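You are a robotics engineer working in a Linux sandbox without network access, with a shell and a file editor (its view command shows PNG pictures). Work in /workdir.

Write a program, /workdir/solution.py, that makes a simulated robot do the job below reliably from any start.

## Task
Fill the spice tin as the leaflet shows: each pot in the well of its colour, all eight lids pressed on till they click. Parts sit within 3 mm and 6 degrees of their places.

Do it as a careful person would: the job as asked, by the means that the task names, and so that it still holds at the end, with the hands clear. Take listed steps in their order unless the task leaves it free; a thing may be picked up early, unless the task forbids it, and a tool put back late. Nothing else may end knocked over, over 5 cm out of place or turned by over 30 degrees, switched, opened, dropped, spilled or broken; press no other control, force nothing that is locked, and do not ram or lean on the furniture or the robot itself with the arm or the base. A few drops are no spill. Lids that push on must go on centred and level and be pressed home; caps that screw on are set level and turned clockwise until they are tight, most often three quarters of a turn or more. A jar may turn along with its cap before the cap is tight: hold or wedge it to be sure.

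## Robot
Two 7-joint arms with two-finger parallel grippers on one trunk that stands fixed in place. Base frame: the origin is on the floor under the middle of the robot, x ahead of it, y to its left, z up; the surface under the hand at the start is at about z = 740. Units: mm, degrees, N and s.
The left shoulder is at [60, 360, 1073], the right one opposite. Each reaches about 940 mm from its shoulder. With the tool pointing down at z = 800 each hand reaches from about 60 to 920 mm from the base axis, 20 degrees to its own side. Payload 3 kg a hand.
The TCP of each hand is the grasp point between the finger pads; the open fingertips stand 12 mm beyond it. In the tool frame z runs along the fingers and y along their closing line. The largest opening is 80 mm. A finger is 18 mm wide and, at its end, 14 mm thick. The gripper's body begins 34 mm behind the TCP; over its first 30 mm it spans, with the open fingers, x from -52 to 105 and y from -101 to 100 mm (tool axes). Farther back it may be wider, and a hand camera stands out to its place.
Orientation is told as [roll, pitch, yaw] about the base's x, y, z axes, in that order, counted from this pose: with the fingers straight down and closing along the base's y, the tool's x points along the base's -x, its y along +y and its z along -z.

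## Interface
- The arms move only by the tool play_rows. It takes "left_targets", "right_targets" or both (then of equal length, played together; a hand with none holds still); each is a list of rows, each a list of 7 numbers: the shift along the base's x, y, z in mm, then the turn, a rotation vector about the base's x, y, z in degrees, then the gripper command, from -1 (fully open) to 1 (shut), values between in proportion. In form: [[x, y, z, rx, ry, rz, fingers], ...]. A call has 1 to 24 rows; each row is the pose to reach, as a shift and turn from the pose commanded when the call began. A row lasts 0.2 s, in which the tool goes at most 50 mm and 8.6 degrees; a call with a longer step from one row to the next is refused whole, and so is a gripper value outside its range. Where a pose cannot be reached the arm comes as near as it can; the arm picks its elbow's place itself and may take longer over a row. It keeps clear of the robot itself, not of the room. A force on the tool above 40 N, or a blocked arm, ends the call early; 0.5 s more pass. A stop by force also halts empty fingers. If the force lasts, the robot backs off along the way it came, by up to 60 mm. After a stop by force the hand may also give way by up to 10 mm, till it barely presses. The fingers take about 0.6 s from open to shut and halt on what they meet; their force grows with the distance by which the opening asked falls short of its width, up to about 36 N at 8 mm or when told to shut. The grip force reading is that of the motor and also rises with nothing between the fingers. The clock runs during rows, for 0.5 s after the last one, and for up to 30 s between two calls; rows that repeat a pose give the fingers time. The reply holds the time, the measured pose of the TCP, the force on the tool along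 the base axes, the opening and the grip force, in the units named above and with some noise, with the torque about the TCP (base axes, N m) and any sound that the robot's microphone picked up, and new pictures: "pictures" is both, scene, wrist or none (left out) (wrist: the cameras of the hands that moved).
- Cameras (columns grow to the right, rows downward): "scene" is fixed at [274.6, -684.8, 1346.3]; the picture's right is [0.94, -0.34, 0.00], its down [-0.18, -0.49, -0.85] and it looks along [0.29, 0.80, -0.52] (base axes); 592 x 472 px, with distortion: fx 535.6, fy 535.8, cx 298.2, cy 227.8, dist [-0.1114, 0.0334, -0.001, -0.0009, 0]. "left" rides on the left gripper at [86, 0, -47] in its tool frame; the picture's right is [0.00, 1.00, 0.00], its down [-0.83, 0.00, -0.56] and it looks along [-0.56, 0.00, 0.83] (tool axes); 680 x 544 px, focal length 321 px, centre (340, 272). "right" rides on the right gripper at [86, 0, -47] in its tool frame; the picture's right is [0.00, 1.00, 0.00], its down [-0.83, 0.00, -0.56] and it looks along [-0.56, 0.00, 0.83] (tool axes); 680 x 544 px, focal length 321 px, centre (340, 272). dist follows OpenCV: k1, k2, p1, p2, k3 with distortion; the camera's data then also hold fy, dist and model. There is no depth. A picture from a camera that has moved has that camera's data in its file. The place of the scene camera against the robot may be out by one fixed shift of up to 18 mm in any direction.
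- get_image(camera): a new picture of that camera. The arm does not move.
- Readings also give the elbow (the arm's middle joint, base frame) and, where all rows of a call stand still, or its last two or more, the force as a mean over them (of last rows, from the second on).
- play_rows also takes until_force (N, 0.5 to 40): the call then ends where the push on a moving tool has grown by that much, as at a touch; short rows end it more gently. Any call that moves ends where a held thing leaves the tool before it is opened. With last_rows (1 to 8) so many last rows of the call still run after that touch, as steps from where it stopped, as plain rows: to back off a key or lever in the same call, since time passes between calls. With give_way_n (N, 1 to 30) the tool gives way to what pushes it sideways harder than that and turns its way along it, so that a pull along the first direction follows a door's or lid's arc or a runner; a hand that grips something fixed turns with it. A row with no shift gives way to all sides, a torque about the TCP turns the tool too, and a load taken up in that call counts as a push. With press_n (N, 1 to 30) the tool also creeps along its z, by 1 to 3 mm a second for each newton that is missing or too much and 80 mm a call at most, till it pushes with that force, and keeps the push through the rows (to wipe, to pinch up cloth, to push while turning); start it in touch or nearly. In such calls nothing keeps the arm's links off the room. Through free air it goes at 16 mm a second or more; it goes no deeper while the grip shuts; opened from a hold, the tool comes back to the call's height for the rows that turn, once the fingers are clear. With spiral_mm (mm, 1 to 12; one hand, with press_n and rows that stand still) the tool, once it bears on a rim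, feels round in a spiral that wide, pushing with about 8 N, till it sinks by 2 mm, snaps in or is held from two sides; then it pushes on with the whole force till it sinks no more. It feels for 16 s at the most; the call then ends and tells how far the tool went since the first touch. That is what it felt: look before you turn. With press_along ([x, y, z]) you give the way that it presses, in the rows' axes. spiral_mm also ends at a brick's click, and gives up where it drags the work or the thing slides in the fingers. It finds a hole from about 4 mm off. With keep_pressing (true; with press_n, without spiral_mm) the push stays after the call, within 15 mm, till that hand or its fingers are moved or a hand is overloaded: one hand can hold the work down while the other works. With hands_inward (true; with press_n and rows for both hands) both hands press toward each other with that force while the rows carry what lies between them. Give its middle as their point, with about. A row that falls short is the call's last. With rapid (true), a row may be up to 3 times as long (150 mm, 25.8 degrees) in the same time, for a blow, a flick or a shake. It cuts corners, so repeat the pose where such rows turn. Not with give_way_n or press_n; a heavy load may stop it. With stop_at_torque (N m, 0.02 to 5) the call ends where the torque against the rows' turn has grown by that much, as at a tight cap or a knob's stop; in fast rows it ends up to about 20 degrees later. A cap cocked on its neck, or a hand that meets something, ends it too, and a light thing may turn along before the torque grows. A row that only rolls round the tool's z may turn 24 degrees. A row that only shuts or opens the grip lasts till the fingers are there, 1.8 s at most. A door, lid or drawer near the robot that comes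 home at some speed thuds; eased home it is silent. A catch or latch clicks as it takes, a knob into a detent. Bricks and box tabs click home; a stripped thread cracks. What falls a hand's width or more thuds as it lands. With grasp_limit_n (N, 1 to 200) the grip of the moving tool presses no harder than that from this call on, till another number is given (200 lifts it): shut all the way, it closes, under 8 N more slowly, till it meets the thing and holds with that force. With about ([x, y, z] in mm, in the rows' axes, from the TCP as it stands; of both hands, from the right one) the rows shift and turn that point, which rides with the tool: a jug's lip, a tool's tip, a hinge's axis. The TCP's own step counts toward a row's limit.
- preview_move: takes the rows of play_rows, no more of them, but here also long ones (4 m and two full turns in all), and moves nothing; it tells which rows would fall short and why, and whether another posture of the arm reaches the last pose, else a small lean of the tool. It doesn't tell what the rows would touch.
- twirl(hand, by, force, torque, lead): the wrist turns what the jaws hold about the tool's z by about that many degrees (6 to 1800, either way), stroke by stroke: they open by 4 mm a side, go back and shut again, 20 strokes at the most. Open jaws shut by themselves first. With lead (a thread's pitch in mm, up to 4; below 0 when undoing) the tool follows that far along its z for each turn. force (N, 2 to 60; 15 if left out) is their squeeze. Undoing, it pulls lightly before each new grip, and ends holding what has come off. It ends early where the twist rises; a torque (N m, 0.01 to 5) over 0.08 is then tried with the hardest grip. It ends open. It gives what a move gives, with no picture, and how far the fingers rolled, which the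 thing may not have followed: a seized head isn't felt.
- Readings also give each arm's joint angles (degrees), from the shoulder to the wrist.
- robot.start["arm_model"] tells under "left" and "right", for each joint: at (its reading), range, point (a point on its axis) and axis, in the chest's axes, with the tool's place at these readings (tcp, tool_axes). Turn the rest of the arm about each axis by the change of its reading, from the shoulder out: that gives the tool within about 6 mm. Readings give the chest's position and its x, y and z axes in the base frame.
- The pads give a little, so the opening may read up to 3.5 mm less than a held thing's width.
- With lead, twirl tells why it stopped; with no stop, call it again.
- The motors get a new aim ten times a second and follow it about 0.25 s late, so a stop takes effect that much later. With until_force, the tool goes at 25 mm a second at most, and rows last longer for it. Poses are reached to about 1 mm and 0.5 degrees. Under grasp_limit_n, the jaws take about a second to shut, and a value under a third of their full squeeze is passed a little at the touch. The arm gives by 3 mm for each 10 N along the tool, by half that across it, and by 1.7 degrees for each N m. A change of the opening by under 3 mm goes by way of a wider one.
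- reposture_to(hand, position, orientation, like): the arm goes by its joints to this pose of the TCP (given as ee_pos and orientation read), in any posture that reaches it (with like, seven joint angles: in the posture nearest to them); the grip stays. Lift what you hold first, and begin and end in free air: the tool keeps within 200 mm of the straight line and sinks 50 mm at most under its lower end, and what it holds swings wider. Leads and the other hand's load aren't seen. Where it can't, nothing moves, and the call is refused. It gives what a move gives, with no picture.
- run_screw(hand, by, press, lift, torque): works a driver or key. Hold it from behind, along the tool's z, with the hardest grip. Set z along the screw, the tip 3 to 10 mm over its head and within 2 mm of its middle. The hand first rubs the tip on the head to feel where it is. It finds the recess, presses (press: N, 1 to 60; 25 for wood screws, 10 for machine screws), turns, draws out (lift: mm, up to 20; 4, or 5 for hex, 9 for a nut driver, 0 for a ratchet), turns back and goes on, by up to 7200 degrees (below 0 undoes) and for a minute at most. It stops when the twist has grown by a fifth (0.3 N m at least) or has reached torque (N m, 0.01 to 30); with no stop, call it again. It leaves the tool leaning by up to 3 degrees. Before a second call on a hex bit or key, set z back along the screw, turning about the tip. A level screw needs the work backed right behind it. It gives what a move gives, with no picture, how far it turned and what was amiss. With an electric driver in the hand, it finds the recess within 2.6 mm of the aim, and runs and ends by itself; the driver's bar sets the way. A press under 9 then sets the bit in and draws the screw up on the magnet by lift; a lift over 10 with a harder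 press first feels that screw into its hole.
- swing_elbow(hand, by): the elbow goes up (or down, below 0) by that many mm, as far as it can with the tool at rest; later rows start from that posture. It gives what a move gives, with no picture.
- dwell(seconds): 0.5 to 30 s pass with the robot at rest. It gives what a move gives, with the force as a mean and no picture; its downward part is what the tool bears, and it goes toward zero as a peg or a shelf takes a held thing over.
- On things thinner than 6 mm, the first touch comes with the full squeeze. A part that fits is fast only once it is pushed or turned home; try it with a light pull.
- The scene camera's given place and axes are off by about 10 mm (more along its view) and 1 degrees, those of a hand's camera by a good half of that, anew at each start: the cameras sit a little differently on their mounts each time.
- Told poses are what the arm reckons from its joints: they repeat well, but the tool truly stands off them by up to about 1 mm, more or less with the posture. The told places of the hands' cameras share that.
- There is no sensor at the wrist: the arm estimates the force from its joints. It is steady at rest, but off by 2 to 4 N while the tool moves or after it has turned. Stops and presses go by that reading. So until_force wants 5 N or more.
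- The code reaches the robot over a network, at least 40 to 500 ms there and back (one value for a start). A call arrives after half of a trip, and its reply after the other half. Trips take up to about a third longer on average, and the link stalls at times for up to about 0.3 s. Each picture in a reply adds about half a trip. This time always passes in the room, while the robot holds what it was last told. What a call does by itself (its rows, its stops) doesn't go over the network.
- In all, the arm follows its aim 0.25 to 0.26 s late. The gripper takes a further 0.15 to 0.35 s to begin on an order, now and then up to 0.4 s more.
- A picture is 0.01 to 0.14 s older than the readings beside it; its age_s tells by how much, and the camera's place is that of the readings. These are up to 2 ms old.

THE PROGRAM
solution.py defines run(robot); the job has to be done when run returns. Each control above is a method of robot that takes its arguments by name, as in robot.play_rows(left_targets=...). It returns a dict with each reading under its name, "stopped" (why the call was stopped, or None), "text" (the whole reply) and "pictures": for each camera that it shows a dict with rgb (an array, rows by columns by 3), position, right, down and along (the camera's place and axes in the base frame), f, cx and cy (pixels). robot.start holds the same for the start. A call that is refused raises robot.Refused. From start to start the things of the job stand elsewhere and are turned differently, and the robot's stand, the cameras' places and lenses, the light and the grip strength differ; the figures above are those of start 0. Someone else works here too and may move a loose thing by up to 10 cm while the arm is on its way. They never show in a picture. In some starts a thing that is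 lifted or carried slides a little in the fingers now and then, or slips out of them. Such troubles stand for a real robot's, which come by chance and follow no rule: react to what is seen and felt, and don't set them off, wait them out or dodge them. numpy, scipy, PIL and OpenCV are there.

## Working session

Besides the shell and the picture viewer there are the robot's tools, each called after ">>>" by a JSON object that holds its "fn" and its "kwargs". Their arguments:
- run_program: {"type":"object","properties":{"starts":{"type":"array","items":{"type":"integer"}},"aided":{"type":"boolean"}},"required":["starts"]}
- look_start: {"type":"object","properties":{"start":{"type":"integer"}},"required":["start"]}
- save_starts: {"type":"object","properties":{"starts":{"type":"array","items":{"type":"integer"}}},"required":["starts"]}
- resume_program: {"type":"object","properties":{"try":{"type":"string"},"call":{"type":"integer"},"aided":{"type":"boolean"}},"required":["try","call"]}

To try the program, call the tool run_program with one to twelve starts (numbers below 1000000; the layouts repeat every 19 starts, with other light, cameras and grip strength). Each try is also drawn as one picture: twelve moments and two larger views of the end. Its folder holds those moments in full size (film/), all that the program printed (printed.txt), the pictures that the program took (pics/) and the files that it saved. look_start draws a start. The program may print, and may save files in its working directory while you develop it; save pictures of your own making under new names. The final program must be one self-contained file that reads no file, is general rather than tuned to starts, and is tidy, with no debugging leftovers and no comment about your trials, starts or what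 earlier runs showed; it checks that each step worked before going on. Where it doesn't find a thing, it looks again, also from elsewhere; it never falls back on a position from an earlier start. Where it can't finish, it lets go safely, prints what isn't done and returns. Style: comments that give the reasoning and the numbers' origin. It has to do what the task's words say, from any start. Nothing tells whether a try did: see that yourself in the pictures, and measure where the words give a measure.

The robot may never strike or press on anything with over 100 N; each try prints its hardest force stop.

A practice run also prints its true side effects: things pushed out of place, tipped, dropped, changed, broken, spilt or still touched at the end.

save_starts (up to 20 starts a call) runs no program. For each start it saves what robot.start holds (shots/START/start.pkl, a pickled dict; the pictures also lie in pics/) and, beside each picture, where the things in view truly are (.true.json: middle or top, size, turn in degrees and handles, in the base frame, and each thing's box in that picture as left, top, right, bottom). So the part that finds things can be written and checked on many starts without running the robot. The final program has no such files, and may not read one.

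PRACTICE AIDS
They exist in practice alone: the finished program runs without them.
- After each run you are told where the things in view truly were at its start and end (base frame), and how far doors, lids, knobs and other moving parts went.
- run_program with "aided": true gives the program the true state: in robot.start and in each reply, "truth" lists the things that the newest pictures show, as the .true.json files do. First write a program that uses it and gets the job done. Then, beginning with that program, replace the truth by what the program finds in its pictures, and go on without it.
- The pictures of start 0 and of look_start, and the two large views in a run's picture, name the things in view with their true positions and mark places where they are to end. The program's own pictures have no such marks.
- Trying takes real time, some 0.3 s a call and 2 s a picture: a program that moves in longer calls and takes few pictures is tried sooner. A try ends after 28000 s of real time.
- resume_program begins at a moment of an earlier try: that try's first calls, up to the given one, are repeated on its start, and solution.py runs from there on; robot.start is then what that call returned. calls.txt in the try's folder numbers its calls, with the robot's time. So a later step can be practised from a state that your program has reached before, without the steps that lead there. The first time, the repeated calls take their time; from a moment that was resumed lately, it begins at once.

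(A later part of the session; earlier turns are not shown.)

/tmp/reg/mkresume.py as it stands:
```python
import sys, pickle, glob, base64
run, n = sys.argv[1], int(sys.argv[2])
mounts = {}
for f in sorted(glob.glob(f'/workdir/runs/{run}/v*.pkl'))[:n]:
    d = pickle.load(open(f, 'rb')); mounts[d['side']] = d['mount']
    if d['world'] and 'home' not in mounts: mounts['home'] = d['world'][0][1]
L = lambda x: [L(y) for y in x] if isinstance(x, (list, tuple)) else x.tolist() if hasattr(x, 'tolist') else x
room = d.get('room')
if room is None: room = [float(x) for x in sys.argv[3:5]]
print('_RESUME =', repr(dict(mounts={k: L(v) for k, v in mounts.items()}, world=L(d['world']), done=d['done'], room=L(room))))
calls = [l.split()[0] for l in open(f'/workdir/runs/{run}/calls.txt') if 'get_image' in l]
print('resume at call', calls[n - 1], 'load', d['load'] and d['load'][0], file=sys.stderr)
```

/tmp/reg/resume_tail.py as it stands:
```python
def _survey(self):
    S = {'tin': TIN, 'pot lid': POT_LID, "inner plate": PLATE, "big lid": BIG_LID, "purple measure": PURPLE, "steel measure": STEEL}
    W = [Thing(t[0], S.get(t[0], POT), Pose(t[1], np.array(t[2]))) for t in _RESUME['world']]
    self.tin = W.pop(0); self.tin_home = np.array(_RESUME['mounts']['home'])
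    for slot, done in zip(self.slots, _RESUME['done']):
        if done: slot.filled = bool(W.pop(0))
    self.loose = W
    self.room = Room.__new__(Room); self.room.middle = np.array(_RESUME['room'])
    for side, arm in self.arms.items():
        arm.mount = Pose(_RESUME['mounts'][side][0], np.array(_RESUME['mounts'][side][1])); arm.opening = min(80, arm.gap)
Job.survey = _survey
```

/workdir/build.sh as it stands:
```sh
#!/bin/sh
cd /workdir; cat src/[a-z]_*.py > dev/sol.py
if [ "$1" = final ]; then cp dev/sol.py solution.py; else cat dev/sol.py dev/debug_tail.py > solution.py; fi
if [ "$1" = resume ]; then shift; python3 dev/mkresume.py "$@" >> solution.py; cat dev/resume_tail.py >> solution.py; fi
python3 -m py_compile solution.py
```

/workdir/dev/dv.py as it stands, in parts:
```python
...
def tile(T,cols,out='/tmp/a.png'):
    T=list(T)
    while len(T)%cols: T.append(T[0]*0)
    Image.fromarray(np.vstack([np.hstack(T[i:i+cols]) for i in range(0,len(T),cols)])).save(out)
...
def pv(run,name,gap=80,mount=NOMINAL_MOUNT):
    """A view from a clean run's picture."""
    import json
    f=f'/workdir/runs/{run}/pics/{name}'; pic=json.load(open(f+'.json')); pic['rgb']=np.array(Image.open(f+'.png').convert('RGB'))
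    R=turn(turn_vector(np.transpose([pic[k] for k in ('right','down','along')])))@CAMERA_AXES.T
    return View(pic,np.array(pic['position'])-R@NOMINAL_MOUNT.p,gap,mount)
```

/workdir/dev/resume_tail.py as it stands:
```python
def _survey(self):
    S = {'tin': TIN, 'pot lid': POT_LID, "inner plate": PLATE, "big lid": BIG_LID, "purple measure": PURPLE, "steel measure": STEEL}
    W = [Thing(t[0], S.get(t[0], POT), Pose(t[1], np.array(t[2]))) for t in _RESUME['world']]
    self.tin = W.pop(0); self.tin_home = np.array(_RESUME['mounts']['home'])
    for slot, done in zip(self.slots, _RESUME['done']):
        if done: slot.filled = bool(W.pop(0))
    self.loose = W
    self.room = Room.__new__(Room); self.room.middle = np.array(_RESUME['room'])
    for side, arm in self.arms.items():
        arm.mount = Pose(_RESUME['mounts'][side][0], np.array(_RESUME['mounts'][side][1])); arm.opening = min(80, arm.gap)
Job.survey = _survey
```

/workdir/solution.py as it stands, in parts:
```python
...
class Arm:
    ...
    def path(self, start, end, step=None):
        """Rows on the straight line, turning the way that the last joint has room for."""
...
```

>>> {"fn": "run_program", "kwargs": {"starts": [209,210,211,212,213,214,215,216,217,218,219,220]}}

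```text
start 209: the program ran to its end; ended at 850 s after 473 calls; force stops 0; side effects: none; picture: runs/034_start209/film.png
truly, at the start (base frame, mm): round spice tin middle [735.0, 180.0, 790.0], turned -90.0 degrees; salt pot middle [591.0, 503.0, 771.0], turned 25.0 degrees; chilli pot middle [477.0, 57.0, 759.0], turned 161.0 degrees; turmeric pot middle [585.0, 259.0, 771.0], turned 87.0 degrees; mustard pot middle [661.0, 331.0, 771.0], turned 130.0 degrees; curry leaf pot middle [559.0, -243.0, 771.0], turned -158.0 degrees; dal pot middle [556.0, 601.0, 771.0], turned -78.0 degrees; cumin pot middle [643.0, 15.0, 771.0], turned -90.0 degrees; small steel measure middle [782.0, 332.0, 757.0], turned 0.0 degrees; purple measure middle [779.0, 28.0, 759.0], turned 0.0 degrees; notched inner plate middle [793.0, 586.0, 762.0], turned 37.0 degrees; pot lid middle [474.0, 356.0, 752.0], turned 172.0 degrees; pot lid middle [494.0, 269.0, 752.0], turned 3.0 degrees; pot lid middle [578.0, 373.0, 764.0], turned 99.0 degrees; pot lid middle [479.0, -34.0, 752.0], turned -112.0 degrees; pot lid middle [588.0, -154.0, 764.0], turned 3.0 degrees
truly, at the end (base frame, mm): round spice tin middle [735.0, 180.0, 790.0], turned -90.0 degrees; small steel measure middle [694.0, 179.0, 822.0], turned -90.0 degrees; purple measure middle [778.0, 182.0, 824.0], turned -90.0 degrees; notched inner plate middle [736.0, 180.0, 824.0], turned -90.0 degrees; big round lid middle [735.0, 180.0, 842.0], turned 178.0 degrees
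The tin is filled and shut.

start 210: the program ran to its end; ended at 1101 s after 526 calls; force stops 0; side effects: none; picture: runs/034_start210/film.png
truly, at the start (base frame, mm): round spice tin middle [685.0, 130.0, 790.0], turned -90.0 degrees; salt pot middle [484.0, 597.0, 759.0], turned -44.0 degrees; chilli pot middle [517.0, -104.0, 771.0], turned -90.0 degrees; turmeric pot middle [537.0, 265.0, 771.0], turned 21.0 degrees; mustard pot middle [431.0, 259.0, 759.0], turned 90.0 degrees; curry leaf pot middle [435.0, -107.0, 759.0], turned -73.0 degrees; dal pot middle [470.0, 461.0, 767.0], turned -147.0 degrees; cumin pot middle [593.0, -35.0, 771.0], turned -90.0 degrees; small steel measure middle [638.0, 300.0, 757.0], turned 179.0 degrees; purple measure middle [729.0, -22.0, 759.0], turned 0.0 degrees; notched inner plate middle [666.0, 437.0, 762.0], turned 95.0 degrees; pot lid middle [460.0, 350.0, 758.0], turned -172.0 degrees; pot lid middle [418.0, 87.0, 752.0], turned -33.0 degrees; pot lid middle [517.0, 130.0, 764.0], turned -90.0 degrees; pot lid middle [508.0, 0.0, 764.0], turned 99.0 degrees; pot lid middle [418.0, -20.0, 752.0], turned 15.0 degrees
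truly, at the end (base frame, mm): round spice tin middle [685.0, 130.0, 790.0], turned -90.0 degrees; small steel measure middle [643.0, 128.0, 822.0], turned -89.0 degrees; purple measure middle [727.0, 132.0, 824.0], turned -89.0 degrees; notched inner plate middle [685.0, 130.0, 824.0], turned -89.0 degrees; big round lid middle [685.0, 130.0, 842.0], turned -71.0 degrees
chilli pot: it is not where it was
The tin is filled and shut.

start 211: the program ran to its end; ended at 1101 s after 555 calls; force stops 0; side effects: none; picture: runs/034_start211/film.png
truly, at the start (base frame, mm): round spice tin middle [685.0, 30.0, 790.0], turned -90.0 degrees; salt pot middle [510.0, 498.0, 759.0], turned 17.0 degrees; chilli pot middle [424.0, -49.0, 759.0], turned 155.0 degrees; turmeric pot middle [541.0, 322.0, 771.0], turned -43.0 degrees; mustard pot middle [439.0, 141.0, 759.0], turned -12.0 degrees; curry leaf pot middle [607.0, -200.0, 771.0], turned -91.0 degrees; dal pot middle [600.0, 499.0, 759.0], turned 162.0 degrees; cumin pot middle [433.0, -384.0, 759.0], turned 76.0 degrees; small steel measure middle [732.0, 182.0, 757.0], turned 0.0 degrees; purple measure middle [729.0, -122.0, 759.0], turned 0.0 degrees; notched inner plate middle [717.0, 342.0, 762.0], turned -90.0 degrees; pot lid middle [440.0, 60.0, 752.0], turned -115.0 degrees; pot lid middle [433.0, 303.0, 752.0], turned -29.0 degrees; pot lid middle [528.0, 59.0, 764.0], turned -136.0 degrees; pot lid middle [433.0, -180.0, 752.0], turned 139.0 degrees; pot lid middle [517.0, -126.0, 764.0], turned -90.0 degrees
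truly, at the end (base frame, mm): round spice tin middle [685.0, 30.0, 790.0], turned -90.0 degrees; small steel measure middle [643.0, 28.0, 822.0], turned -91.0 degrees; purple measure middle [728.0, 31.0, 824.0], turned -90.0 degrees; notched inner plate middle [686.0, 29.0, 824.0], turned -90.0 degrees; big round lid middle [685.0, 30.0, 842.0], turned -154.0 degrees
turmeric pot: it is not where it was
big lid: it slipped out of the fingers
The tin is filled and shut.

start 212: the program ran to its end; ended at 923 s after 513 calls; force stops 0; side effects: none; picture: runs/034_start212/film.png
truly, at the start (base frame, mm): round spice tin middle [685.0, 80.0, 790.0], turned -90.0 degrees; salt pot middle [589.0, 427.0, 771.0], turned 51.0 degrees; chilli pot middle [453.0, -156.0, 759.0], turned -26.0 degrees; turmeric pot middle [512.0, 173.0, 771.0], turned 68.0 degrees; mustard pot middle [435.0, 171.0, 759.0], turned 70.0 degrees; curry leaf pot middle [543.0, -120.0, 771.0], turned 37.0 degrees; dal pot middle [595.0, 324.0, 771.0], turned -33.0 degrees; cumin pot middle [505.0, -44.0, 771.0], turned -3.0 degrees; small steel measure middle [781.0, 285.0, 757.0], turned -60.0 degrees; purple measure middle [729.0, -72.0, 759.0], turned 0.0 degrees; notched inner plate middle [765.0, 469.0, 762.0], turned 76.0 degrees; pot lid middle [517.0, 314.0, 764.0], turned -90.0 degrees; pot lid middle [505.0, 72.0, 764.0], turned 36.0 degrees; pot lid middle [431.0, 385.0, 752.0], turned 14.0 degrees; pot lid middle [430.0, 251.0, 752.0], turned -69.0 degrees; pot lid middle [423.0, -241.0, 752.0], turned -114.0 degrees
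truly, at the end (base frame, mm): round spice tin middle [685.0, 80.0, 790.0], turned -90.0 degrees; small steel measure middle [643.0, 79.0, 822.0], turned -90.0 degrees; purple measure middle [727.0, 83.0, 824.0], turned -90.0 degrees; notched inner plate middle [685.0, 80.0, 824.0], turned -90.0 degrees; big round lid middle [685.0, 80.0, 842.0], turned -68.0 degrees
salt pot: it is not where it was
The tin is filled and shut.

start 213: the program ran to its end; ended at 2104 s after 1009 calls; force stops 0; side effects: none; picture: runs/034_start213/film.png
truly, at the start (base frame, mm): round spice tin middle [679.0, 142.0, 790.0], turned -89.0 degrees; salt pot middle [562.0, 523.0, 771.0], turned -109.0 degrees; chilli pot middle [426.0, -35.0, 759.0], turned 1.0 degrees; turmeric pot middle [453.0, 50.0, 759.0], turned 143.0 degrees; mustard pot middle [450.0, 501.0, 759.0], turned 103.0 degrees; curry leaf pot middle [560.0, -44.0, 771.0], turned -144.0 degrees; dal pot middle [526.0, 342.0, 771.0], turned 157.0 degrees; cumin pot middle [555.0, -343.0, 759.0], turned 156.0 degrees; small steel measure middle [699.0, 283.0, 757.0], turned -3.0 degrees; purple measure middle [678.0, 2.0, 759.0], turned 178.0 degrees; notched inner plate middle [734.0, 500.0, 762.0], turned -11.0 degrees; pot lid middle [428.0, 366.0, 752.0], turned -55.0 degrees; pot lid middle [434.0, 139.0, 752.0], turned -121.0 degrees; pot lid middle [419.0, 263.0, 752.0], turned 154.0 degrees; pot lid middle [427.0, -184.0, 752.0], turned 53.0 degrees; pot lid middle [522.0, 192.0, 764.0], turned 108.0 degrees
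truly, at the end (base frame, mm): round spice tin middle [678.0, 141.0, 790.0], turned -89.0 degrees; small steel measure middle [636.0, 140.0, 822.0], turned -89.0 degrees; purple measure middle [720.0, 143.0, 824.0], turned -89.0 degrees; notched inner plate middle [678.0, 140.0, 824.0], turned -89.0 degrees; big round lid middle [678.0, 141.0, 842.0], turned -68.0 degrees
curry leaf pot: it is not where it was
steel measure: it slipped out of the fingers
steel measure: it slipped out of the fingers
steel measure: it is not where it was
steel measure: it is not where it was
steel measure: the fingers missed it
steel measure: the fingers missed it
steel measure: the fingers missed it
The tin is filled and shut.

start 214: the program ran to its end; ended at 890 s after 509 calls; force stops 0; side effects: none; picture: runs/034_start214/film.png
truly, at the start (base frame, mm): round spice tin middle [685.0, 80.0, 790.0], turned -90.0 degrees; salt pot middle [506.0, 548.0, 759.0], turned 23.0 degrees; chilli pot middle [611.0, -65.0, 771.0], turned 5.0 degrees; turmeric pot middle [437.0, 170.0, 759.0], turned 179.0 degrees; mustard pot middle [445.0, 97.0, 759.0], turned -89.0 degrees; curry leaf pot middle [435.0, -316.0, 759.0], turned 83.0 degrees; dal pot middle [471.0, 452.0, 767.0], turned -134.0 degrees; cumin pot middle [433.0, -219.0, 759.0], turned -124.0 degrees; small steel measure middle [581.0, 342.0, 757.0], turned -173.0 degrees; purple measure middle [729.0, -72.0, 759.0], turned 0.0 degrees; notched inner plate middle [787.0, 461.0, 762.0], turned 133.0 degrees; pot lid middle [595.0, 247.0, 764.0], turned -90.0 degrees; pot lid middle [517.0, 158.0, 764.0], turned -90.0 degrees; pot lid middle [517.0, 80.0, 764.0], turned -90.0 degrees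; pot lid middle [438.0, 282.0, 752.0], turned 83.0 degrees; pot lid middle [465.0, -15.0, 759.0], turned -51.0 degrees
truly, at the end (base frame, mm): round spice tin middle [686.0, 80.0, 790.0], turned -90.0 degrees; small steel measure middle [643.0, 80.0, 822.0], turned -90.0 degrees; purple measure middle [727.0, 82.0, 824.0], turned -90.0 degrees; notched inner plate middle [685.0, 81.0, 824.0], turned -90.0 degrees; big round lid middle [686.0, 80.0, 842.0], turned -68.0 degrees
mustard pot's lid: it is not where it was
The tin is filled and shut.

start 215: the program ran to its end; ended at 916 s after 457 calls; force stops 1, the hardest at 40 N; side effects: none; picture: runs/034_start215/film.png
truly, at the start (base frame, mm): round spice tin middle [735.0, 180.0, 790.0], turned -90.0 degrees; salt pot middle [644.0, 330.0, 771.0], turned -53.0 degrees; chilli pot middle [596.0, -104.0, 771.0], turned 20.0 degrees; turmeric pot middle [484.0, 546.0, 759.0], turned 138.0 degrees; mustard pot middle [556.0, 422.0, 771.0], turned 90.0 degrees; curry leaf pot middle [510.0, -128.0, 765.0], turned 166.0 degrees; dal pot middle [571.0, 633.0, 765.0], turned 77.0 degrees; cumin pot middle [484.0, 125.0, 759.0], turned 92.0 degrees; small steel measure middle [771.0, 361.0, 757.0], turned -4.0 degrees; purple measure middle [685.0, 12.0, 759.0], turned -174.0 degrees; notched inner plate middle [751.0, 518.0, 762.0], turned 97.0 degrees; pot lid middle [468.0, 364.0, 752.0], turned -72.0 degrees; pot lid middle [567.0, 258.0, 764.0], turned -90.0 degrees; pot lid middle [482.0, 248.0, 752.0], turned 43.0 degrees; pot lid middle [820.0, 34.0, 764.0], turned 88.0 degrees; pot lid middle [479.0, 13.0, 752.0], turned -81.0 degrees
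truly, at the end (base frame, mm): round spice tin middle [735.0, 180.0, 790.0], turned -90.0 degrees; small steel measure middle [692.0, 179.0, 822.0], turned -90.0 degrees; purple measure middle [777.0, 182.0, 824.0], turned -90.0 degrees; notched inner plate middle [734.0, 180.0, 824.0], turned -90.0 degrees; big round lid middle [735.0, 180.0, 842.0], turned 176.0 degrees
The tin is filled and shut.

start 216: the program ran to its end; ended at 954 s after 502 calls; force stops 0; side effects: none; picture: runs/034_start216/film.png
truly, at the start (base frame, mm): round spice tin middle [685.0, 180.0, 790.0], turned -90.0 degrees; salt pot middle [425.0, 322.0, 759.0], turned 125.0 degrees; chilli pot middle [520.0, 0.0, 771.0], turned -149.0 degrees; turmeric pot middle [427.0, 534.0, 759.0], turned -98.0 degrees; mustard pot middle [518.0, 522.0, 771.0], turned 6.0 degrees; curry leaf pot middle [624.0, 20.0, 771.0], turned -151.0 degrees; dal pot middle [504.0, 376.0, 771.0], turned 112.0 degrees; cumin pot middle [424.0, 114.0, 759.0], turned -124.0 degrees; small steel measure middle [763.0, 406.0, 757.0], turned -131.0 degrees; purple measure middle [729.0, 28.0, 759.0], turned 0.0 degrees; notched inner plate middle [726.0, 583.0, 762.0], turned 12.0 degrees; pot lid middle [425.0, 452.0, 752.0], turned -164.0 degrees; pot lid middle [422.0, -67.0, 752.0], turned 28.0 degrees; pot lid middle [444.0, 209.0, 752.0], turned 148.0 degrees; pot lid middle [536.0, -140.0, 764.0], turned 142.0 degrees; pot lid middle [433.0, 25.0, 752.0], turned -76.0 degrees
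truly, at the end (base frame, mm): round spice tin middle [685.0, 180.0, 790.0], turned -90.0 degrees; big round lid middle [685.0, 180.0, 842.0], turned -68.0 degrees
salt pot: it is not where it was
The tin is filled and shut.

start 217: the program ran to its end; ended at 1316 s after 643 calls; force stops 0; side effects: none; picture: runs/034_start217/film.png
truly, at the start (base frame, mm): round spice tin middle [722.0, -27.0, 790.0], turned -1.0 degrees; salt pot middle [482.0, 219.0, 759.0], turned 80.0 degrees; chilli pot middle [468.0, -223.0, 759.0], turned -129.0 degrees; turmeric pot middle [604.0, 167.0, 771.0], turned 2.0 degrees; mustard pot middle [572.0, 465.0, 759.0], turned -92.0 degrees; curry leaf pot middle [599.0, -190.0, 771.0], turned -61.0 degrees; dal pot middle [709.0, 147.0, 771.0], turned -98.0 degrees; cumin pot middle [587.0, -505.0, 759.0], turned -12.0 degrees; small steel measure middle [799.0, 195.0, 757.0], turned -48.0 degrees; purple measure middle [758.0, -179.0, 759.0], turned -168.0 degrees; notched inner plate middle [744.0, 408.0, 762.0], turned 150.0 degrees; pot lid middle [478.0, 311.0, 752.0], turned 168.0 degrees; pot lid middle [475.0, -30.0, 752.0], turned -2.0 degrees; pot lid middle [559.0, 48.0, 764.0], turned -172.0 degrees; pot lid middle [562.0, -35.0, 764.0], turned 121.0 degrees; pot lid middle [481.0, -129.0, 752.0], turned 146.0 degrees
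truly, at the end (base frame, mm): round spice tin middle [723.0, -27.0, 790.0], turned -1.0 degrees; small steel measure middle [723.0, -69.0, 822.0], turned -1.0 degrees; purple measure middle [722.0, 16.0, 824.0], turned -1.0 degrees; notched inner plate middle [723.0, -27.0, 824.0], turned -1.0 degrees; big round lid middle [723.0, -27.0, 842.0], turned -67.0 degrees
curry leaf pot: it slipped out of the fingers
purple measure: it slipped out of the fingers
purple measure: it slipped out of the fingers
The tin is filled and shut.

start 218: the program ran to its end; ended at 974 s after 496 calls; force stops 0; side effects: none; picture: runs/034_start218/film.png
truly, at the start (base frame, mm): round spice tin middle [735.0, 130.0, 790.0], turned -90.0 degrees; salt pot middle [643.0, 599.0, 759.0], turned -45.0 degrees; chilli pot middle [489.0, -149.0, 759.0], turned 110.0 degrees; turmeric pot middle [677.0, 414.0, 771.0], turned -117.0 degrees; mustard pot middle [490.0, 218.0, 759.0], turned 166.0 degrees; curry leaf pot middle [608.0, -127.0, 771.0], turned 134.0 degrees; dal pot middle [546.0, 536.0, 771.0], turned 83.0 degrees; cumin pot middle [483.0, -19.0, 759.0], turned -4.0 degrees; small steel measure middle [782.0, 282.0, 757.0], turned 0.0 degrees; purple measure middle [779.0, -22.0, 759.0], turned 0.0 degrees; notched inner plate middle [848.0, 478.0, 762.0], turned 74.0 degrees; pot lid middle [674.0, 296.0, 764.0], turned -26.0 degrees; pot lid middle [659.0, 494.0, 764.0], turned -164.0 degrees; pot lid middle [569.0, 215.0, 764.0], turned -19.0 degrees; pot lid middle [472.0, 357.0, 752.0], turned 136.0 degrees; pot lid middle [523.0, 68.0, 761.0], turned -126.0 degrees
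truly, at the end (base frame, mm): round spice tin middle [735.0, 130.0, 790.0], turned -90.0 degrees; small steel measure middle [693.0, 130.0, 822.0], turned -90.0 degrees; purple measure middle [777.0, 132.0, 824.0], turned -89.0 degrees; notched inner plate middle [735.0, 131.0, 824.0], turned -90.0 degrees; big round lid middle [735.0, 130.0, 842.0], turned -68.0 degrees
The tin is filled and shut.

start 219: the program ran to its end; ended at 1119 s after 544 calls; force stops 0; side effects: none; picture: runs/034_start219/film.png
truly, at the start (base frame, mm): round spice tin middle [785.0, 230.0, 790.0], turned -90.0 degrees; salt pot middle [645.0, 516.0, 771.0], turned -135.0 degrees; chilli pot middle [548.0, -36.0, 759.0], turned -166.0 degrees; turmeric pot middle [527.0, 416.0, 759.0], turned -76.0 degrees; mustard pot middle [524.0, 257.0, 759.0], turned 56.0 degrees; curry leaf pot middle [740.0, -247.0, 759.0], turned 71.0 degrees; dal pot middle [574.0, 709.0, 759.0], turned 177.0 degrees; cumin pot middle [668.0, -98.0, 771.0], turned -159.0 degrees; small steel measure middle [915.0, 276.0, 757.0], turned 87.0 degrees; purple measure middle [829.0, 78.0, 759.0], turned 0.0 degrees; notched inner plate middle [805.0, 625.0, 762.0], turned -5.0 degrees; pot lid middle [540.0, 525.0, 752.0], turned -25.0 degrees; pot lid middle [614.0, 368.0, 764.0], turned -143.0 degrees; pot lid middle [628.0, 213.0, 764.0], turned 158.0 degrees; pot lid middle [541.0, 40.0, 752.0], turned 89.0 degrees; pot lid middle [536.0, 151.0, 752.0], turned 95.0 degrees
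truly, at the end (base frame, mm): round spice tin middle [784.0, 230.0, 790.0], turned -89.0 degrees; big round lid middle [784.0, 230.0, 842.0], turned -59.0 degrees
The tin is filled and shut.

start 220: the program ran to its end; ended at 1051 s after 589 calls; force stops 0; side effects: none; picture: runs/034_start220/film.png
truly, at the start (base frame, mm): round spice tin middle [785.0, 130.0, 790.0], turned -90.0 degrees; salt pot middle [564.0, 595.0, 759.0], turned -15.0 degrees; chilli pot middle [621.0, -55.0, 771.0], turned 166.0 degrees; turmeric pot middle [656.0, 316.0, 771.0], turned 84.0 degrees; mustard pot middle [736.0, 305.0, 771.0], turned 96.0 degrees; curry leaf pot middle [662.0, -244.0, 771.0], turned -12.0 degrees; dal pot middle [540.0, 251.0, 759.0], turned -112.0 degrees; cumin pot middle [542.0, -159.0, 759.0], turned -169.0 degrees; small steel measure middle [541.0, 466.0, 752.0], turned 161.0 degrees; purple measure middle [829.0, -22.0, 759.0], turned 0.0 degrees; notched inner plate middle [747.0, 475.0, 762.0], turned -164.0 degrees; pot lid middle [556.0, 373.0, 758.0], turned 34.0 degrees; pot lid middle [538.0, -2.0, 752.0], turned 22.0 degrees; pot lid middle [605.0, 99.0, 764.0], turned 1.0 degrees; pot lid middle [643.0, -139.0, 764.0], turned -78.0 degrees; pot lid middle [523.0, 86.0, 752.0], turned 143.0 degrees
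truly, at the end (base frame, mm): round spice tin middle [785.0, 132.0, 790.0], turned -90.0 degrees; big round lid middle [785.0, 132.0, 842.0], turned -64.0 degrees
curry leaf pot: it slipped out of the fingers
dal pot: it is not where it was
The tin is filled and shut.
```

```bash
cd /workdir && python3 dev/inside.py 034 209:735,180 210:685,130 211:685,30 212:685,80 213:679,142 214:685,80 215:735,180 216:685,180 217:722,-27 218:735,130 219:785,230 220:785,130; python3 -c "
from PIL import Image; print(Image.open('/tmp/a.png').size)"; grep -v "play_rows$\|get_image$" runs/034_start215/calls.txt | head; cat dev/inside.py | cut -c1-200
```

```text
(1272, 1272)
3 5.4 s swing_elbow
24 36.4 s swing_elbow
45 68.0 s swing_elbow
65 121.9 s swing_elbow
139 267.6 s swing_elbow
328 638.5 s swing_elbow
362 713.9 s swing_elbow
421 840.6 s swing_elbow
423 843.0 s swing_elbow
441 883.8 s swing_elbow
"""inside.py RUN start:x,y ... : the tin from above before the first pot, before the plate, before the big lid."""
import sys,glob,json; sys.path.insert(0,'/workdir/dev')
from dv import *
def flat(f,c,z,n=212):
    d=json.load(open(f)); im=np.array(Image.open(f[:-4]+'png').convert('RGB'))
    g=np.linspace(112,-112,n); P=np.dstack([c[0]+g[:,None]+0*g,c[1]+g+0*g[:,None],np.full((n,n),z)])-d['position']
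    q=P@np.array([d['right'],d['down'],d['along']]).T; uv=np.float32(q[...,:2]/q[...,2:]*d['f']+(d['cx'],d['cy']))
    return cv2.remap(im,uv,None,cv2.INTER_LINEAR)
T=[]
for a in sys.argv[2:]:
    s,c=a.split(':'); c=np.array(eval(c),float)
    F=sorted((f for f in glob.glob(f'/workdir/runs/{sys.argv[1]}_start{s}/pics/*.json') if 'scene' not in f and 'true' not in f),key=lambda f:int(f.split('/')[-1].split('_')[0]))
    D=[json.load(open(f)) for f in F]
    def aim(d,z): p,a=np.array(d['position']),np.array(d['along']); return p+a*(z-p[2])/a[2]
    V=[i for i,d in enumerate(D) if abs(d['position'][2]-989)<4 and abs(d['along'][2]+.827)<.01 and apart(aim(d,863),c)<95]
    def sat(i):
        im=cv2.GaussianBlur(flat(F[i],c,805),(0,0),1)[45:-45,45:-45].astype(float).sum(2); return (abs(np.log((im+9)/np.median(im+9)))<.07).mean()
    pairs=[i for i in V if i-1 in V]
    pots=list(itertools.takewhile(lambda i:sat(i)<.42,pairs))
    first=min(range(2,24),key=lambda i:apart(D[i]['position'],c)+np.mean(flat(F[i],c,756).sum(2)==0)*1e3+.5*apart(aim(D[i],756),c))
    ims=[flat(F[first],c,756),flat(F[pots[-1] if pots else pairs[0]],c,792),flat(F[pairs[-1]],c,822)]
    ims=[(255*(x/255.)**.75).astype(np.uint8) for x in ims]
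    cv2.putText(ims[0],s,(2,14),0,.5,(255,255,0)); T+=ims
tile(T,6)
```

View /tmp/a.png

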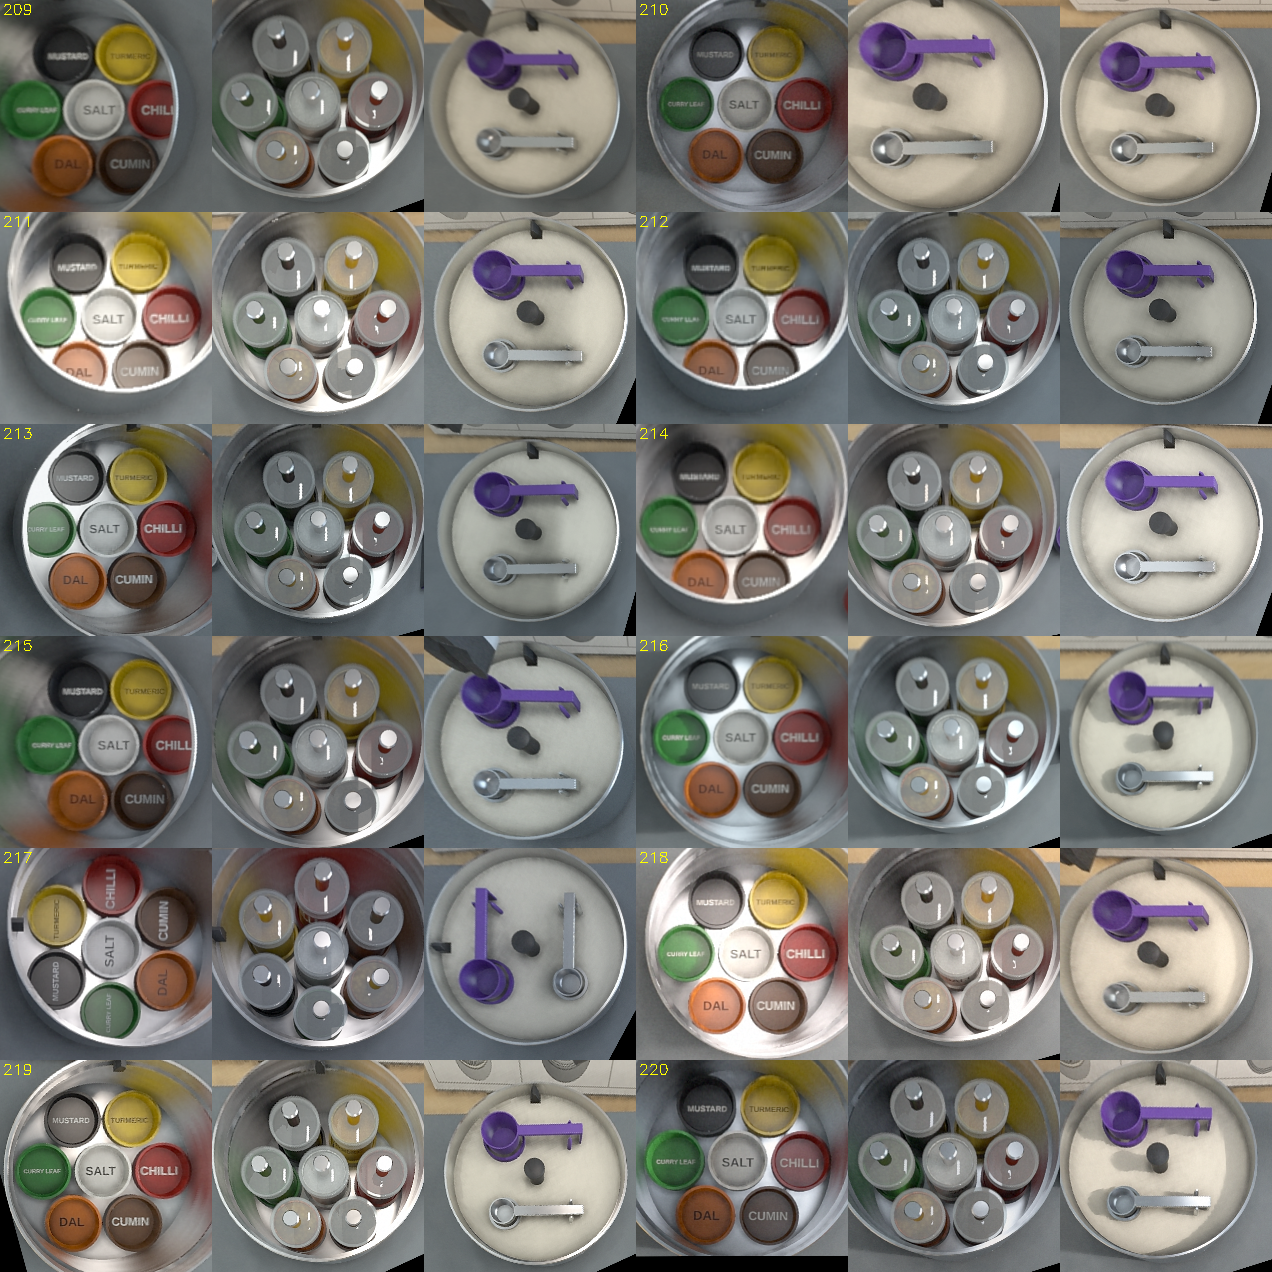

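```bash
cd /workdir && sed -i 's/sat(i)<.42/sat(i)<float(os.environ.get("SAT",.42))/; s/^import sys,glob,json;/import os,sys,glob,json;/' dev/inside.py; SAT=.3 python3 dev/inside.py 034 210:685,130; for s in 215 209 218; do echo $s; tail -14 runs/034_start$s/calls.txt | awk '{printf "%s:%.1f%s ", $1, $2-p, ($4=="get_image"?"i":""); p=$2} END {print ""}'; done; sed -n 42,47p dev/debug_tail.py | cut -c1-260; grep -h -A12 "PLAN big lid" runs/033_start13/log.txt | tail -6 | cut -c1-200; sed -n '/^def _played/,/^_wrap(Arm/p' dev/debug_tail.py | wc -l
```

```text
215
444:889.7 445:0.3i 446:1.9 447:2.0 448:4.0 449:1.4 450:1.6 451:1.6 452:0.3i 453:2.6 454:3.2 455:3.3 456:2.6 457:1.3 
209
460:825.4i 461:1.6 462:1.8 463:3.9 464:1.4 465:1.4 466:1.6 467:0.0i 468:2.3 469:3.2 470:3.0 471:1.1 472:2.4 473:0.9 
218
483:949.5 484:0.3i 485:2.8 486:0.2i 487:1.7 488:1.9 489:4.6 490:1.6 491:1.5 492:1.8 493:0.2i 494:2.3 495:3.1 496:2.5 
def _played(self, r, poses, **k):
    R = self.readings
    extra = [l[:110].replace('the force on the tool changed by as much as was asked; the commanded pose now li', 'FORCE') for l in R['text'].split('\n') if not l.startswith(('left_','right_','chest','time_s','left joints','right joints'))]
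    if R['left_elbow'][1] > 470 and R['left_ee_pos'][1] < 500: log('!! elbow', R['left_elbow'])
    extra = [e for e in extra if not e.startswith(('stops so', 'hardest'))]
    if extra: log('    play', self.side[0], k, 'left', poses[-1].p - self.pose.p, 'F', R[self.side + '_force'], 'gap', self.gap, extra)
[1012]   load 139 0.57 0.57 0.57 [-14.3  -0.2 -43.3] axis [19.5  0.3] gap 28.9 err -
[1019]     play l {'until_force': 23} left [ -0.4   0.  -19.4] F [2.2, 0.2, -1.7] gap 28.9 ['stopped in row 16 (left hand): the force on the tool changed by as much as was asked; the commanded pose no
[1020]   load 140 0.56 0.57 0.57 [-14.3  -0.1 -43.3] axis [19.5  0.2] gap 28.9 err -
[1023]   load 141 0.55 0.57 0.57 [-14.3  -0.1 -43.3] axis [19.5  0.2] gap 28.9 err -
[1030]     play l {'until_force': 23} left [  0.1  -0.4 -19. ] F [0.4, -0.3, -2.3] gap 28.9 ['heard: snap', 'stopped in row 17 (left hand): the force on the tool changed by as much as was asked; the c
[1034]   tin [142] False 0.00 [829.5  76.7 751. ] y-90.8 t0.0 err [-0.5 -0.3 -1. ] tilt 0.0/0 dyaw 0.2
7
```

View /tmp/a.png

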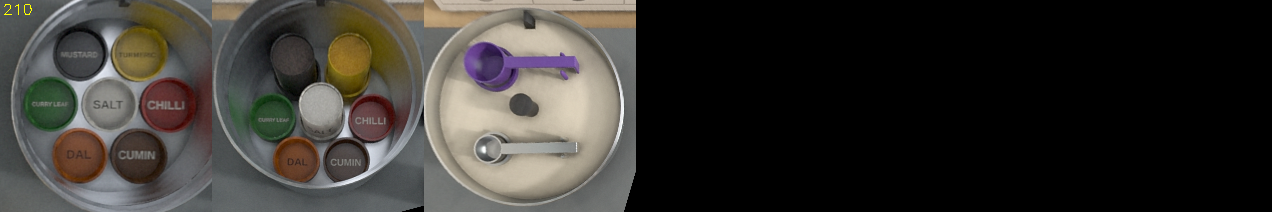

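```bash
cd /workdir && SAT=.37 python3 dev/inside.py 034 210:685,130; cat runs/02[0-68]_*/log.txt runs/033_*/log.txt | grep "until_force': 23" | sed 's/.* F \[/[/' | cut -c1-75 | awk '{print $3, $6,$7}' | sort -k1,1nr | awk 'NR<=6 || NR%12==0' ; cat runs/02[0-68]_*/log.txt runs/033_*/log.txt | grep -c "until_force': 23";  cat runs/02[0-68]_*/log.txt runs/033_*/log.txt | grep "until_force': 23" | grep -vc snap; printf 'def run(robot):\n    print(robot.start["text"])\n' > solution.py
```

```text
2.4] ['heard: snap',
1.0] ['heard: snap',
1.0] ['heard: snap',
0.7] ['heard: snap',
0.7] ['heard: snap',
0.5] ['heard: snap',
-0.3] ['heard: snap',
-1.6] ['heard: snap',
33
1
```

>>> {"fn": "resume_program", "kwargs": {"try": "034_start215", "call": 448}}

```text
start 215: the program ran to its end; ended at 898 s after 0 calls; force stops 1, the hardest at 40 N; side effects: sb cover is still touched; picture: runs/035_start215/film.png
truly, at the start (base frame, mm): round spice tin middle [735.0, 180.0, 790.0], turned -90.0 degrees; salt pot middle [644.0, 330.0, 771.0], turned -53.0 degrees; chilli pot middle [596.0, -104.0, 771.0], turned 20.0 degrees; turmeric pot middle [484.0, 546.0, 759.0], turned 138.0 degrees; mustard pot middle [556.0, 422.0, 771.0], turned 90.0 degrees; curry leaf pot middle [510.0, -128.0, 765.0], turned 166.0 degrees; dal pot middle [571.0, 633.0, 765.0], turned 77.0 degrees; cumin pot middle [484.0, 125.0, 759.0], turned 92.0 degrees; small steel measure middle [771.0, 361.0, 757.0], turned -4.0 degrees; purple measure middle [685.0, 12.0, 759.0], turned -174.0 degrees; notched inner plate middle [751.0, 518.0, 762.0], turned 97.0 degrees; pot lid middle [468.0, 364.0, 752.0], turned -72.0 degrees; pot lid middle [567.0, 258.0, 764.0],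 turned -90.0 degrees; pot lid middle [482.0, 248.0, 752.0], turned 43.0 degrees; pot lid middle [820.0, 34.0, 764.0], turned 88.0 degrees; pot lid middle [479.0, 13.0, 752.0], turned -81.0 degrees
truly, at the end (base frame, mm): round spice tin middle [735.0, 180.0, 790.0], turned -90.0 degrees; salt pot middle [736.0, 180.0, 775.0], turned -48.0 degrees; chilli pot middle [735.0, 116.0, 775.0], turned -33.0 degrees; turmeric pot middle [791.0, 148.0, 775.0], turned 84.0 degrees; mustard pot middle [791.0, 212.0, 775.0], turned 107.0 degrees; curry leaf pot middle [735.0, 245.0, 775.0], turned 72.0 degrees; dal pot middle [680.0, 213.0, 775.0], turned 4.0 degrees; cumin pot middle [679.0, 148.0, 775.0], turned 151.0 degrees; small steel measure middle [692.0, 179.0, 822.0], turned -90.0 degrees; purple measure middle [777.0, 182.0, 824.0], turned -90.0 degrees; notched inner plate middle [734.0, 180.0, 824.0], turned -90.0 degrees; pot lid middle [791.0, 212.0, 800.0], turned -59.0 degrees; pot lid middle [791.0, 148.0, 800.0], turned -92.0 degrees; pot lid middle [735.0, 245.0, 800.0], turned -16.0 degrees; pot lid middle [735.0, 116.0, 800.0], turned -146.0 degrees; pot lid middle [736.0, 180.0, 800.0], turned -55.0 degrees
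time_s: 897.9
left_ee_pos: [339.7, 369.6, 1079.9]
left_orientation: [0.2, 0.0, 0.4]
left_force: [0.0, 0.9, -1.9]
left_moment: [-0.27, -0.24, 0.12]
left_finger_gap: 79.5
left_grasp_force: 0.0
left_joint angles: [10.2, -52.8, -10.6, 160.6, -9.1, 71.9, 7.0]
left_elbow: [-137.1, 411.0, 1329.0]
right_ee_pos: [734.3, 179.4, 865.0]
right_orientation: [-0.4, 20.3, -145.6]
right_force: [1.9, 0.0, -0.9]
right_moment: [-0.03, 0.24, 0.06]
right_finger_gap: 28.8
right_grasp_force: 33.8
right_joint angles: [28.2, 71.6, 24.2, 43.6, -29.6, 48.4, -166.0]
right_elbow: [329.0, -177.1, 1101.0]
right joints allow a turn about the tool's z of: [300.0, -40.0]
chest position: [-0.3, -0.2, 1073.0]
chest axes: [[1.0, 0.0, 0.0], [0.0, 1.0, 0.0], [0.0, 0.0, 1.0]]
heard: snap
stops so far: 1, the hardest at 40 N
stopped in row 16 (right hand): the force on the tool changed by as much as was asked; the commanded pose now lies on the row's line, as far along as the tool got
```

```bash
cd /workdir && ./build.sh final && cmp solution.py dev/final_v3.py && echo restored
```

```text
restored
```

View /tmp/a.png

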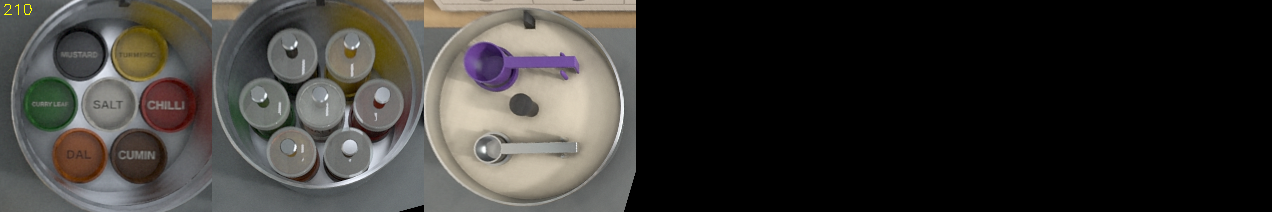

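```bash
cd /workdir && printf 'def run(robot):\n    print([l for l in robot.start["text"].split("\\n") if l.startswith(("stop", "right_force", "heard"))])\n' > solution.py; python3 - <<'E'
import sys,glob,json; sys.path.insert(0,'/workdir/dev')
from dv import *
r='034_start213'; T=[]
F=sorted(glob.glob(f'/workdir/runs/{r}/pics/*.png'),key=lambda f:int(f.split('/')[-1].split('_')[0]))
for f in F:
    n=f.split('/')[-1][:-4]
    if int(n.split('_')[0])>470 and pv(r,n).hand.p[2]<850:
        im=cv2.resize(np.array(Image.open(f).convert('RGB'))[::-1,::-1][20:420,140:540].copy(),(210,210),interpolation=cv2.INTER_AREA)
        cv2.putText(im,n+' '+str(np.int32(pv(r,n).hand.p)),(2,12),0,.38,(255,255,0)); T.append(im)
print(len(T)); tile(T[:30],6)
E
```

```text
13
```

>>> {"fn": "resume_program", "kwargs": {"try": "034_start215", "call": 447}}

```text
start 215: the program ran to its end; ended at 894 s after 0 calls; force stops 1, the hardest at 40 N; side effects: sb cover is still touched; picture: runs/036_start215/film.png
truly, at the start (base frame, mm): round spice tin middle [735.0, 180.0, 790.0], turned -90.0 degrees; salt pot middle [644.0, 330.0, 771.0], turned -53.0 degrees; chilli pot middle [596.0, -104.0, 771.0], turned 20.0 degrees; turmeric pot middle [484.0, 546.0, 759.0], turned 138.0 degrees; mustard pot middle [556.0, 422.0, 771.0], turned 90.0 degrees; curry leaf pot middle [510.0, -128.0, 765.0], turned 166.0 degrees; dal pot middle [571.0, 633.0, 765.0], turned 77.0 degrees; cumin pot middle [484.0, 125.0, 759.0], turned 92.0 degrees; small steel measure middle [771.0, 361.0, 757.0], turned -4.0 degrees; purple measure middle [685.0, 12.0, 759.0], turned -174.0 degrees; notched inner plate middle [751.0, 518.0, 762.0], turned 97.0 degrees; pot lid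 middle [468.0, 364.0, 752.0], turned -72.0 degrees; pot lid middle [567.0, 258.0, 764.0], turned -90.0 degrees; pot lid middle [482.0, 248.0, 752.0], turned 43.0 degrees; pot lid middle [820.0, 34.0, 764.0], turned 88.0 degrees; pot lid middle [479.0, 13.0, 752.0], turned -81.0 degrees
truly, at the end (base frame, mm): round spice tin middle [735.0, 180.0, 790.0], turned -90.0 degrees; salt pot middle [736.0, 180.0, 775.0], turned -48.0 degrees; chilli pot middle [735.0, 116.0, 775.0], turned -33.0 degrees; turmeric pot middle [791.0, 148.0, 775.0], turned 84.0 degrees; mustard pot middle [791.0, 212.0, 775.0], turned 107.0 degrees; curry leaf pot middle [735.0, 245.0, 775.0], turned 72.0 degrees; dal pot middle [680.0, 213.0, 775.0], turned 4.0 degrees; cumin pot middle [679.0, 148.0, 775.0], turned 151.0 degrees; small steel measure middle [692.0, 179.0, 822.0], turned -90.0 degrees; purple measure middle [777.0, 182.0, 824.0], turned -90.0 degrees; notched inner plate middle [734.0, 180.0, 824.0], turned -90.0 degrees; pot lid middle [791.0, 212.0, 800.0], turned -59.0 degrees; pot lid middle [791.0, 148.0, 800.0], turned -92.0 degrees; pot lid middle [735.0, 245.0, 800.0], turned -16.0 degrees; pot lid middle [735.0, 116.0, 800.0], turned -146.0 degrees; pot lid middle [736.0, 180.0, 800.0], turned -55.0 degrees
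['right_force: [-0.1, -0.1, -3.7]', 'stops so far: 1, the hardest at 40 N']
```

```bash
cd /workdir && ./build.sh final && cmp solution.py dev/final_v3.py && echo restored
```

```text
restored
```

View /tmp/a.png

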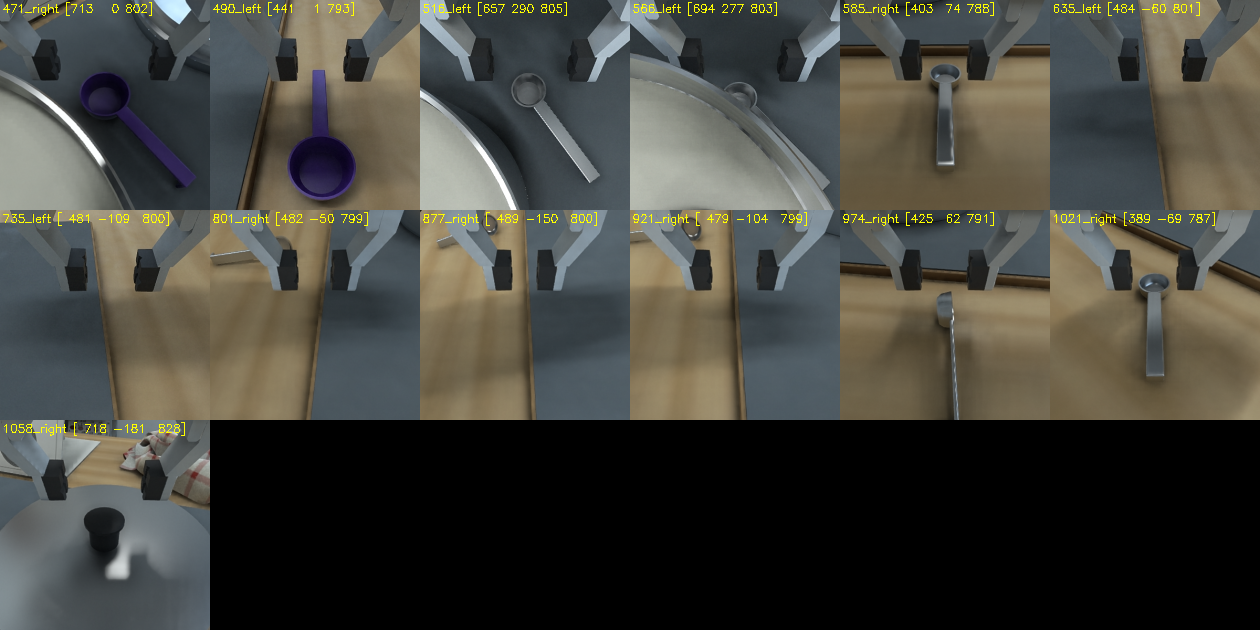

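```bash
cd /workdir && cmp solution.py dev/final_v3.py && echo same && wc -l solution.py src/*.py && ls runs | tail -20
```

```text
same
  1891 solution.py
   245 src/a_model.py
   218 src/b_vision.py
   349 src/c_find.py
   266 src/d_plan.py
   134 src/e_arm.py
   679 src/f_job.py
  3782 total
033_start11
033_start13
033_start14
033_start18
033_start2
033_start8
034_start209
034_start210
034_start211
034_start212
034_start213
034_start214
034_start215
034_start216
034_start217
034_start218
034_start219
034_start220
035_start215
036_start215
```

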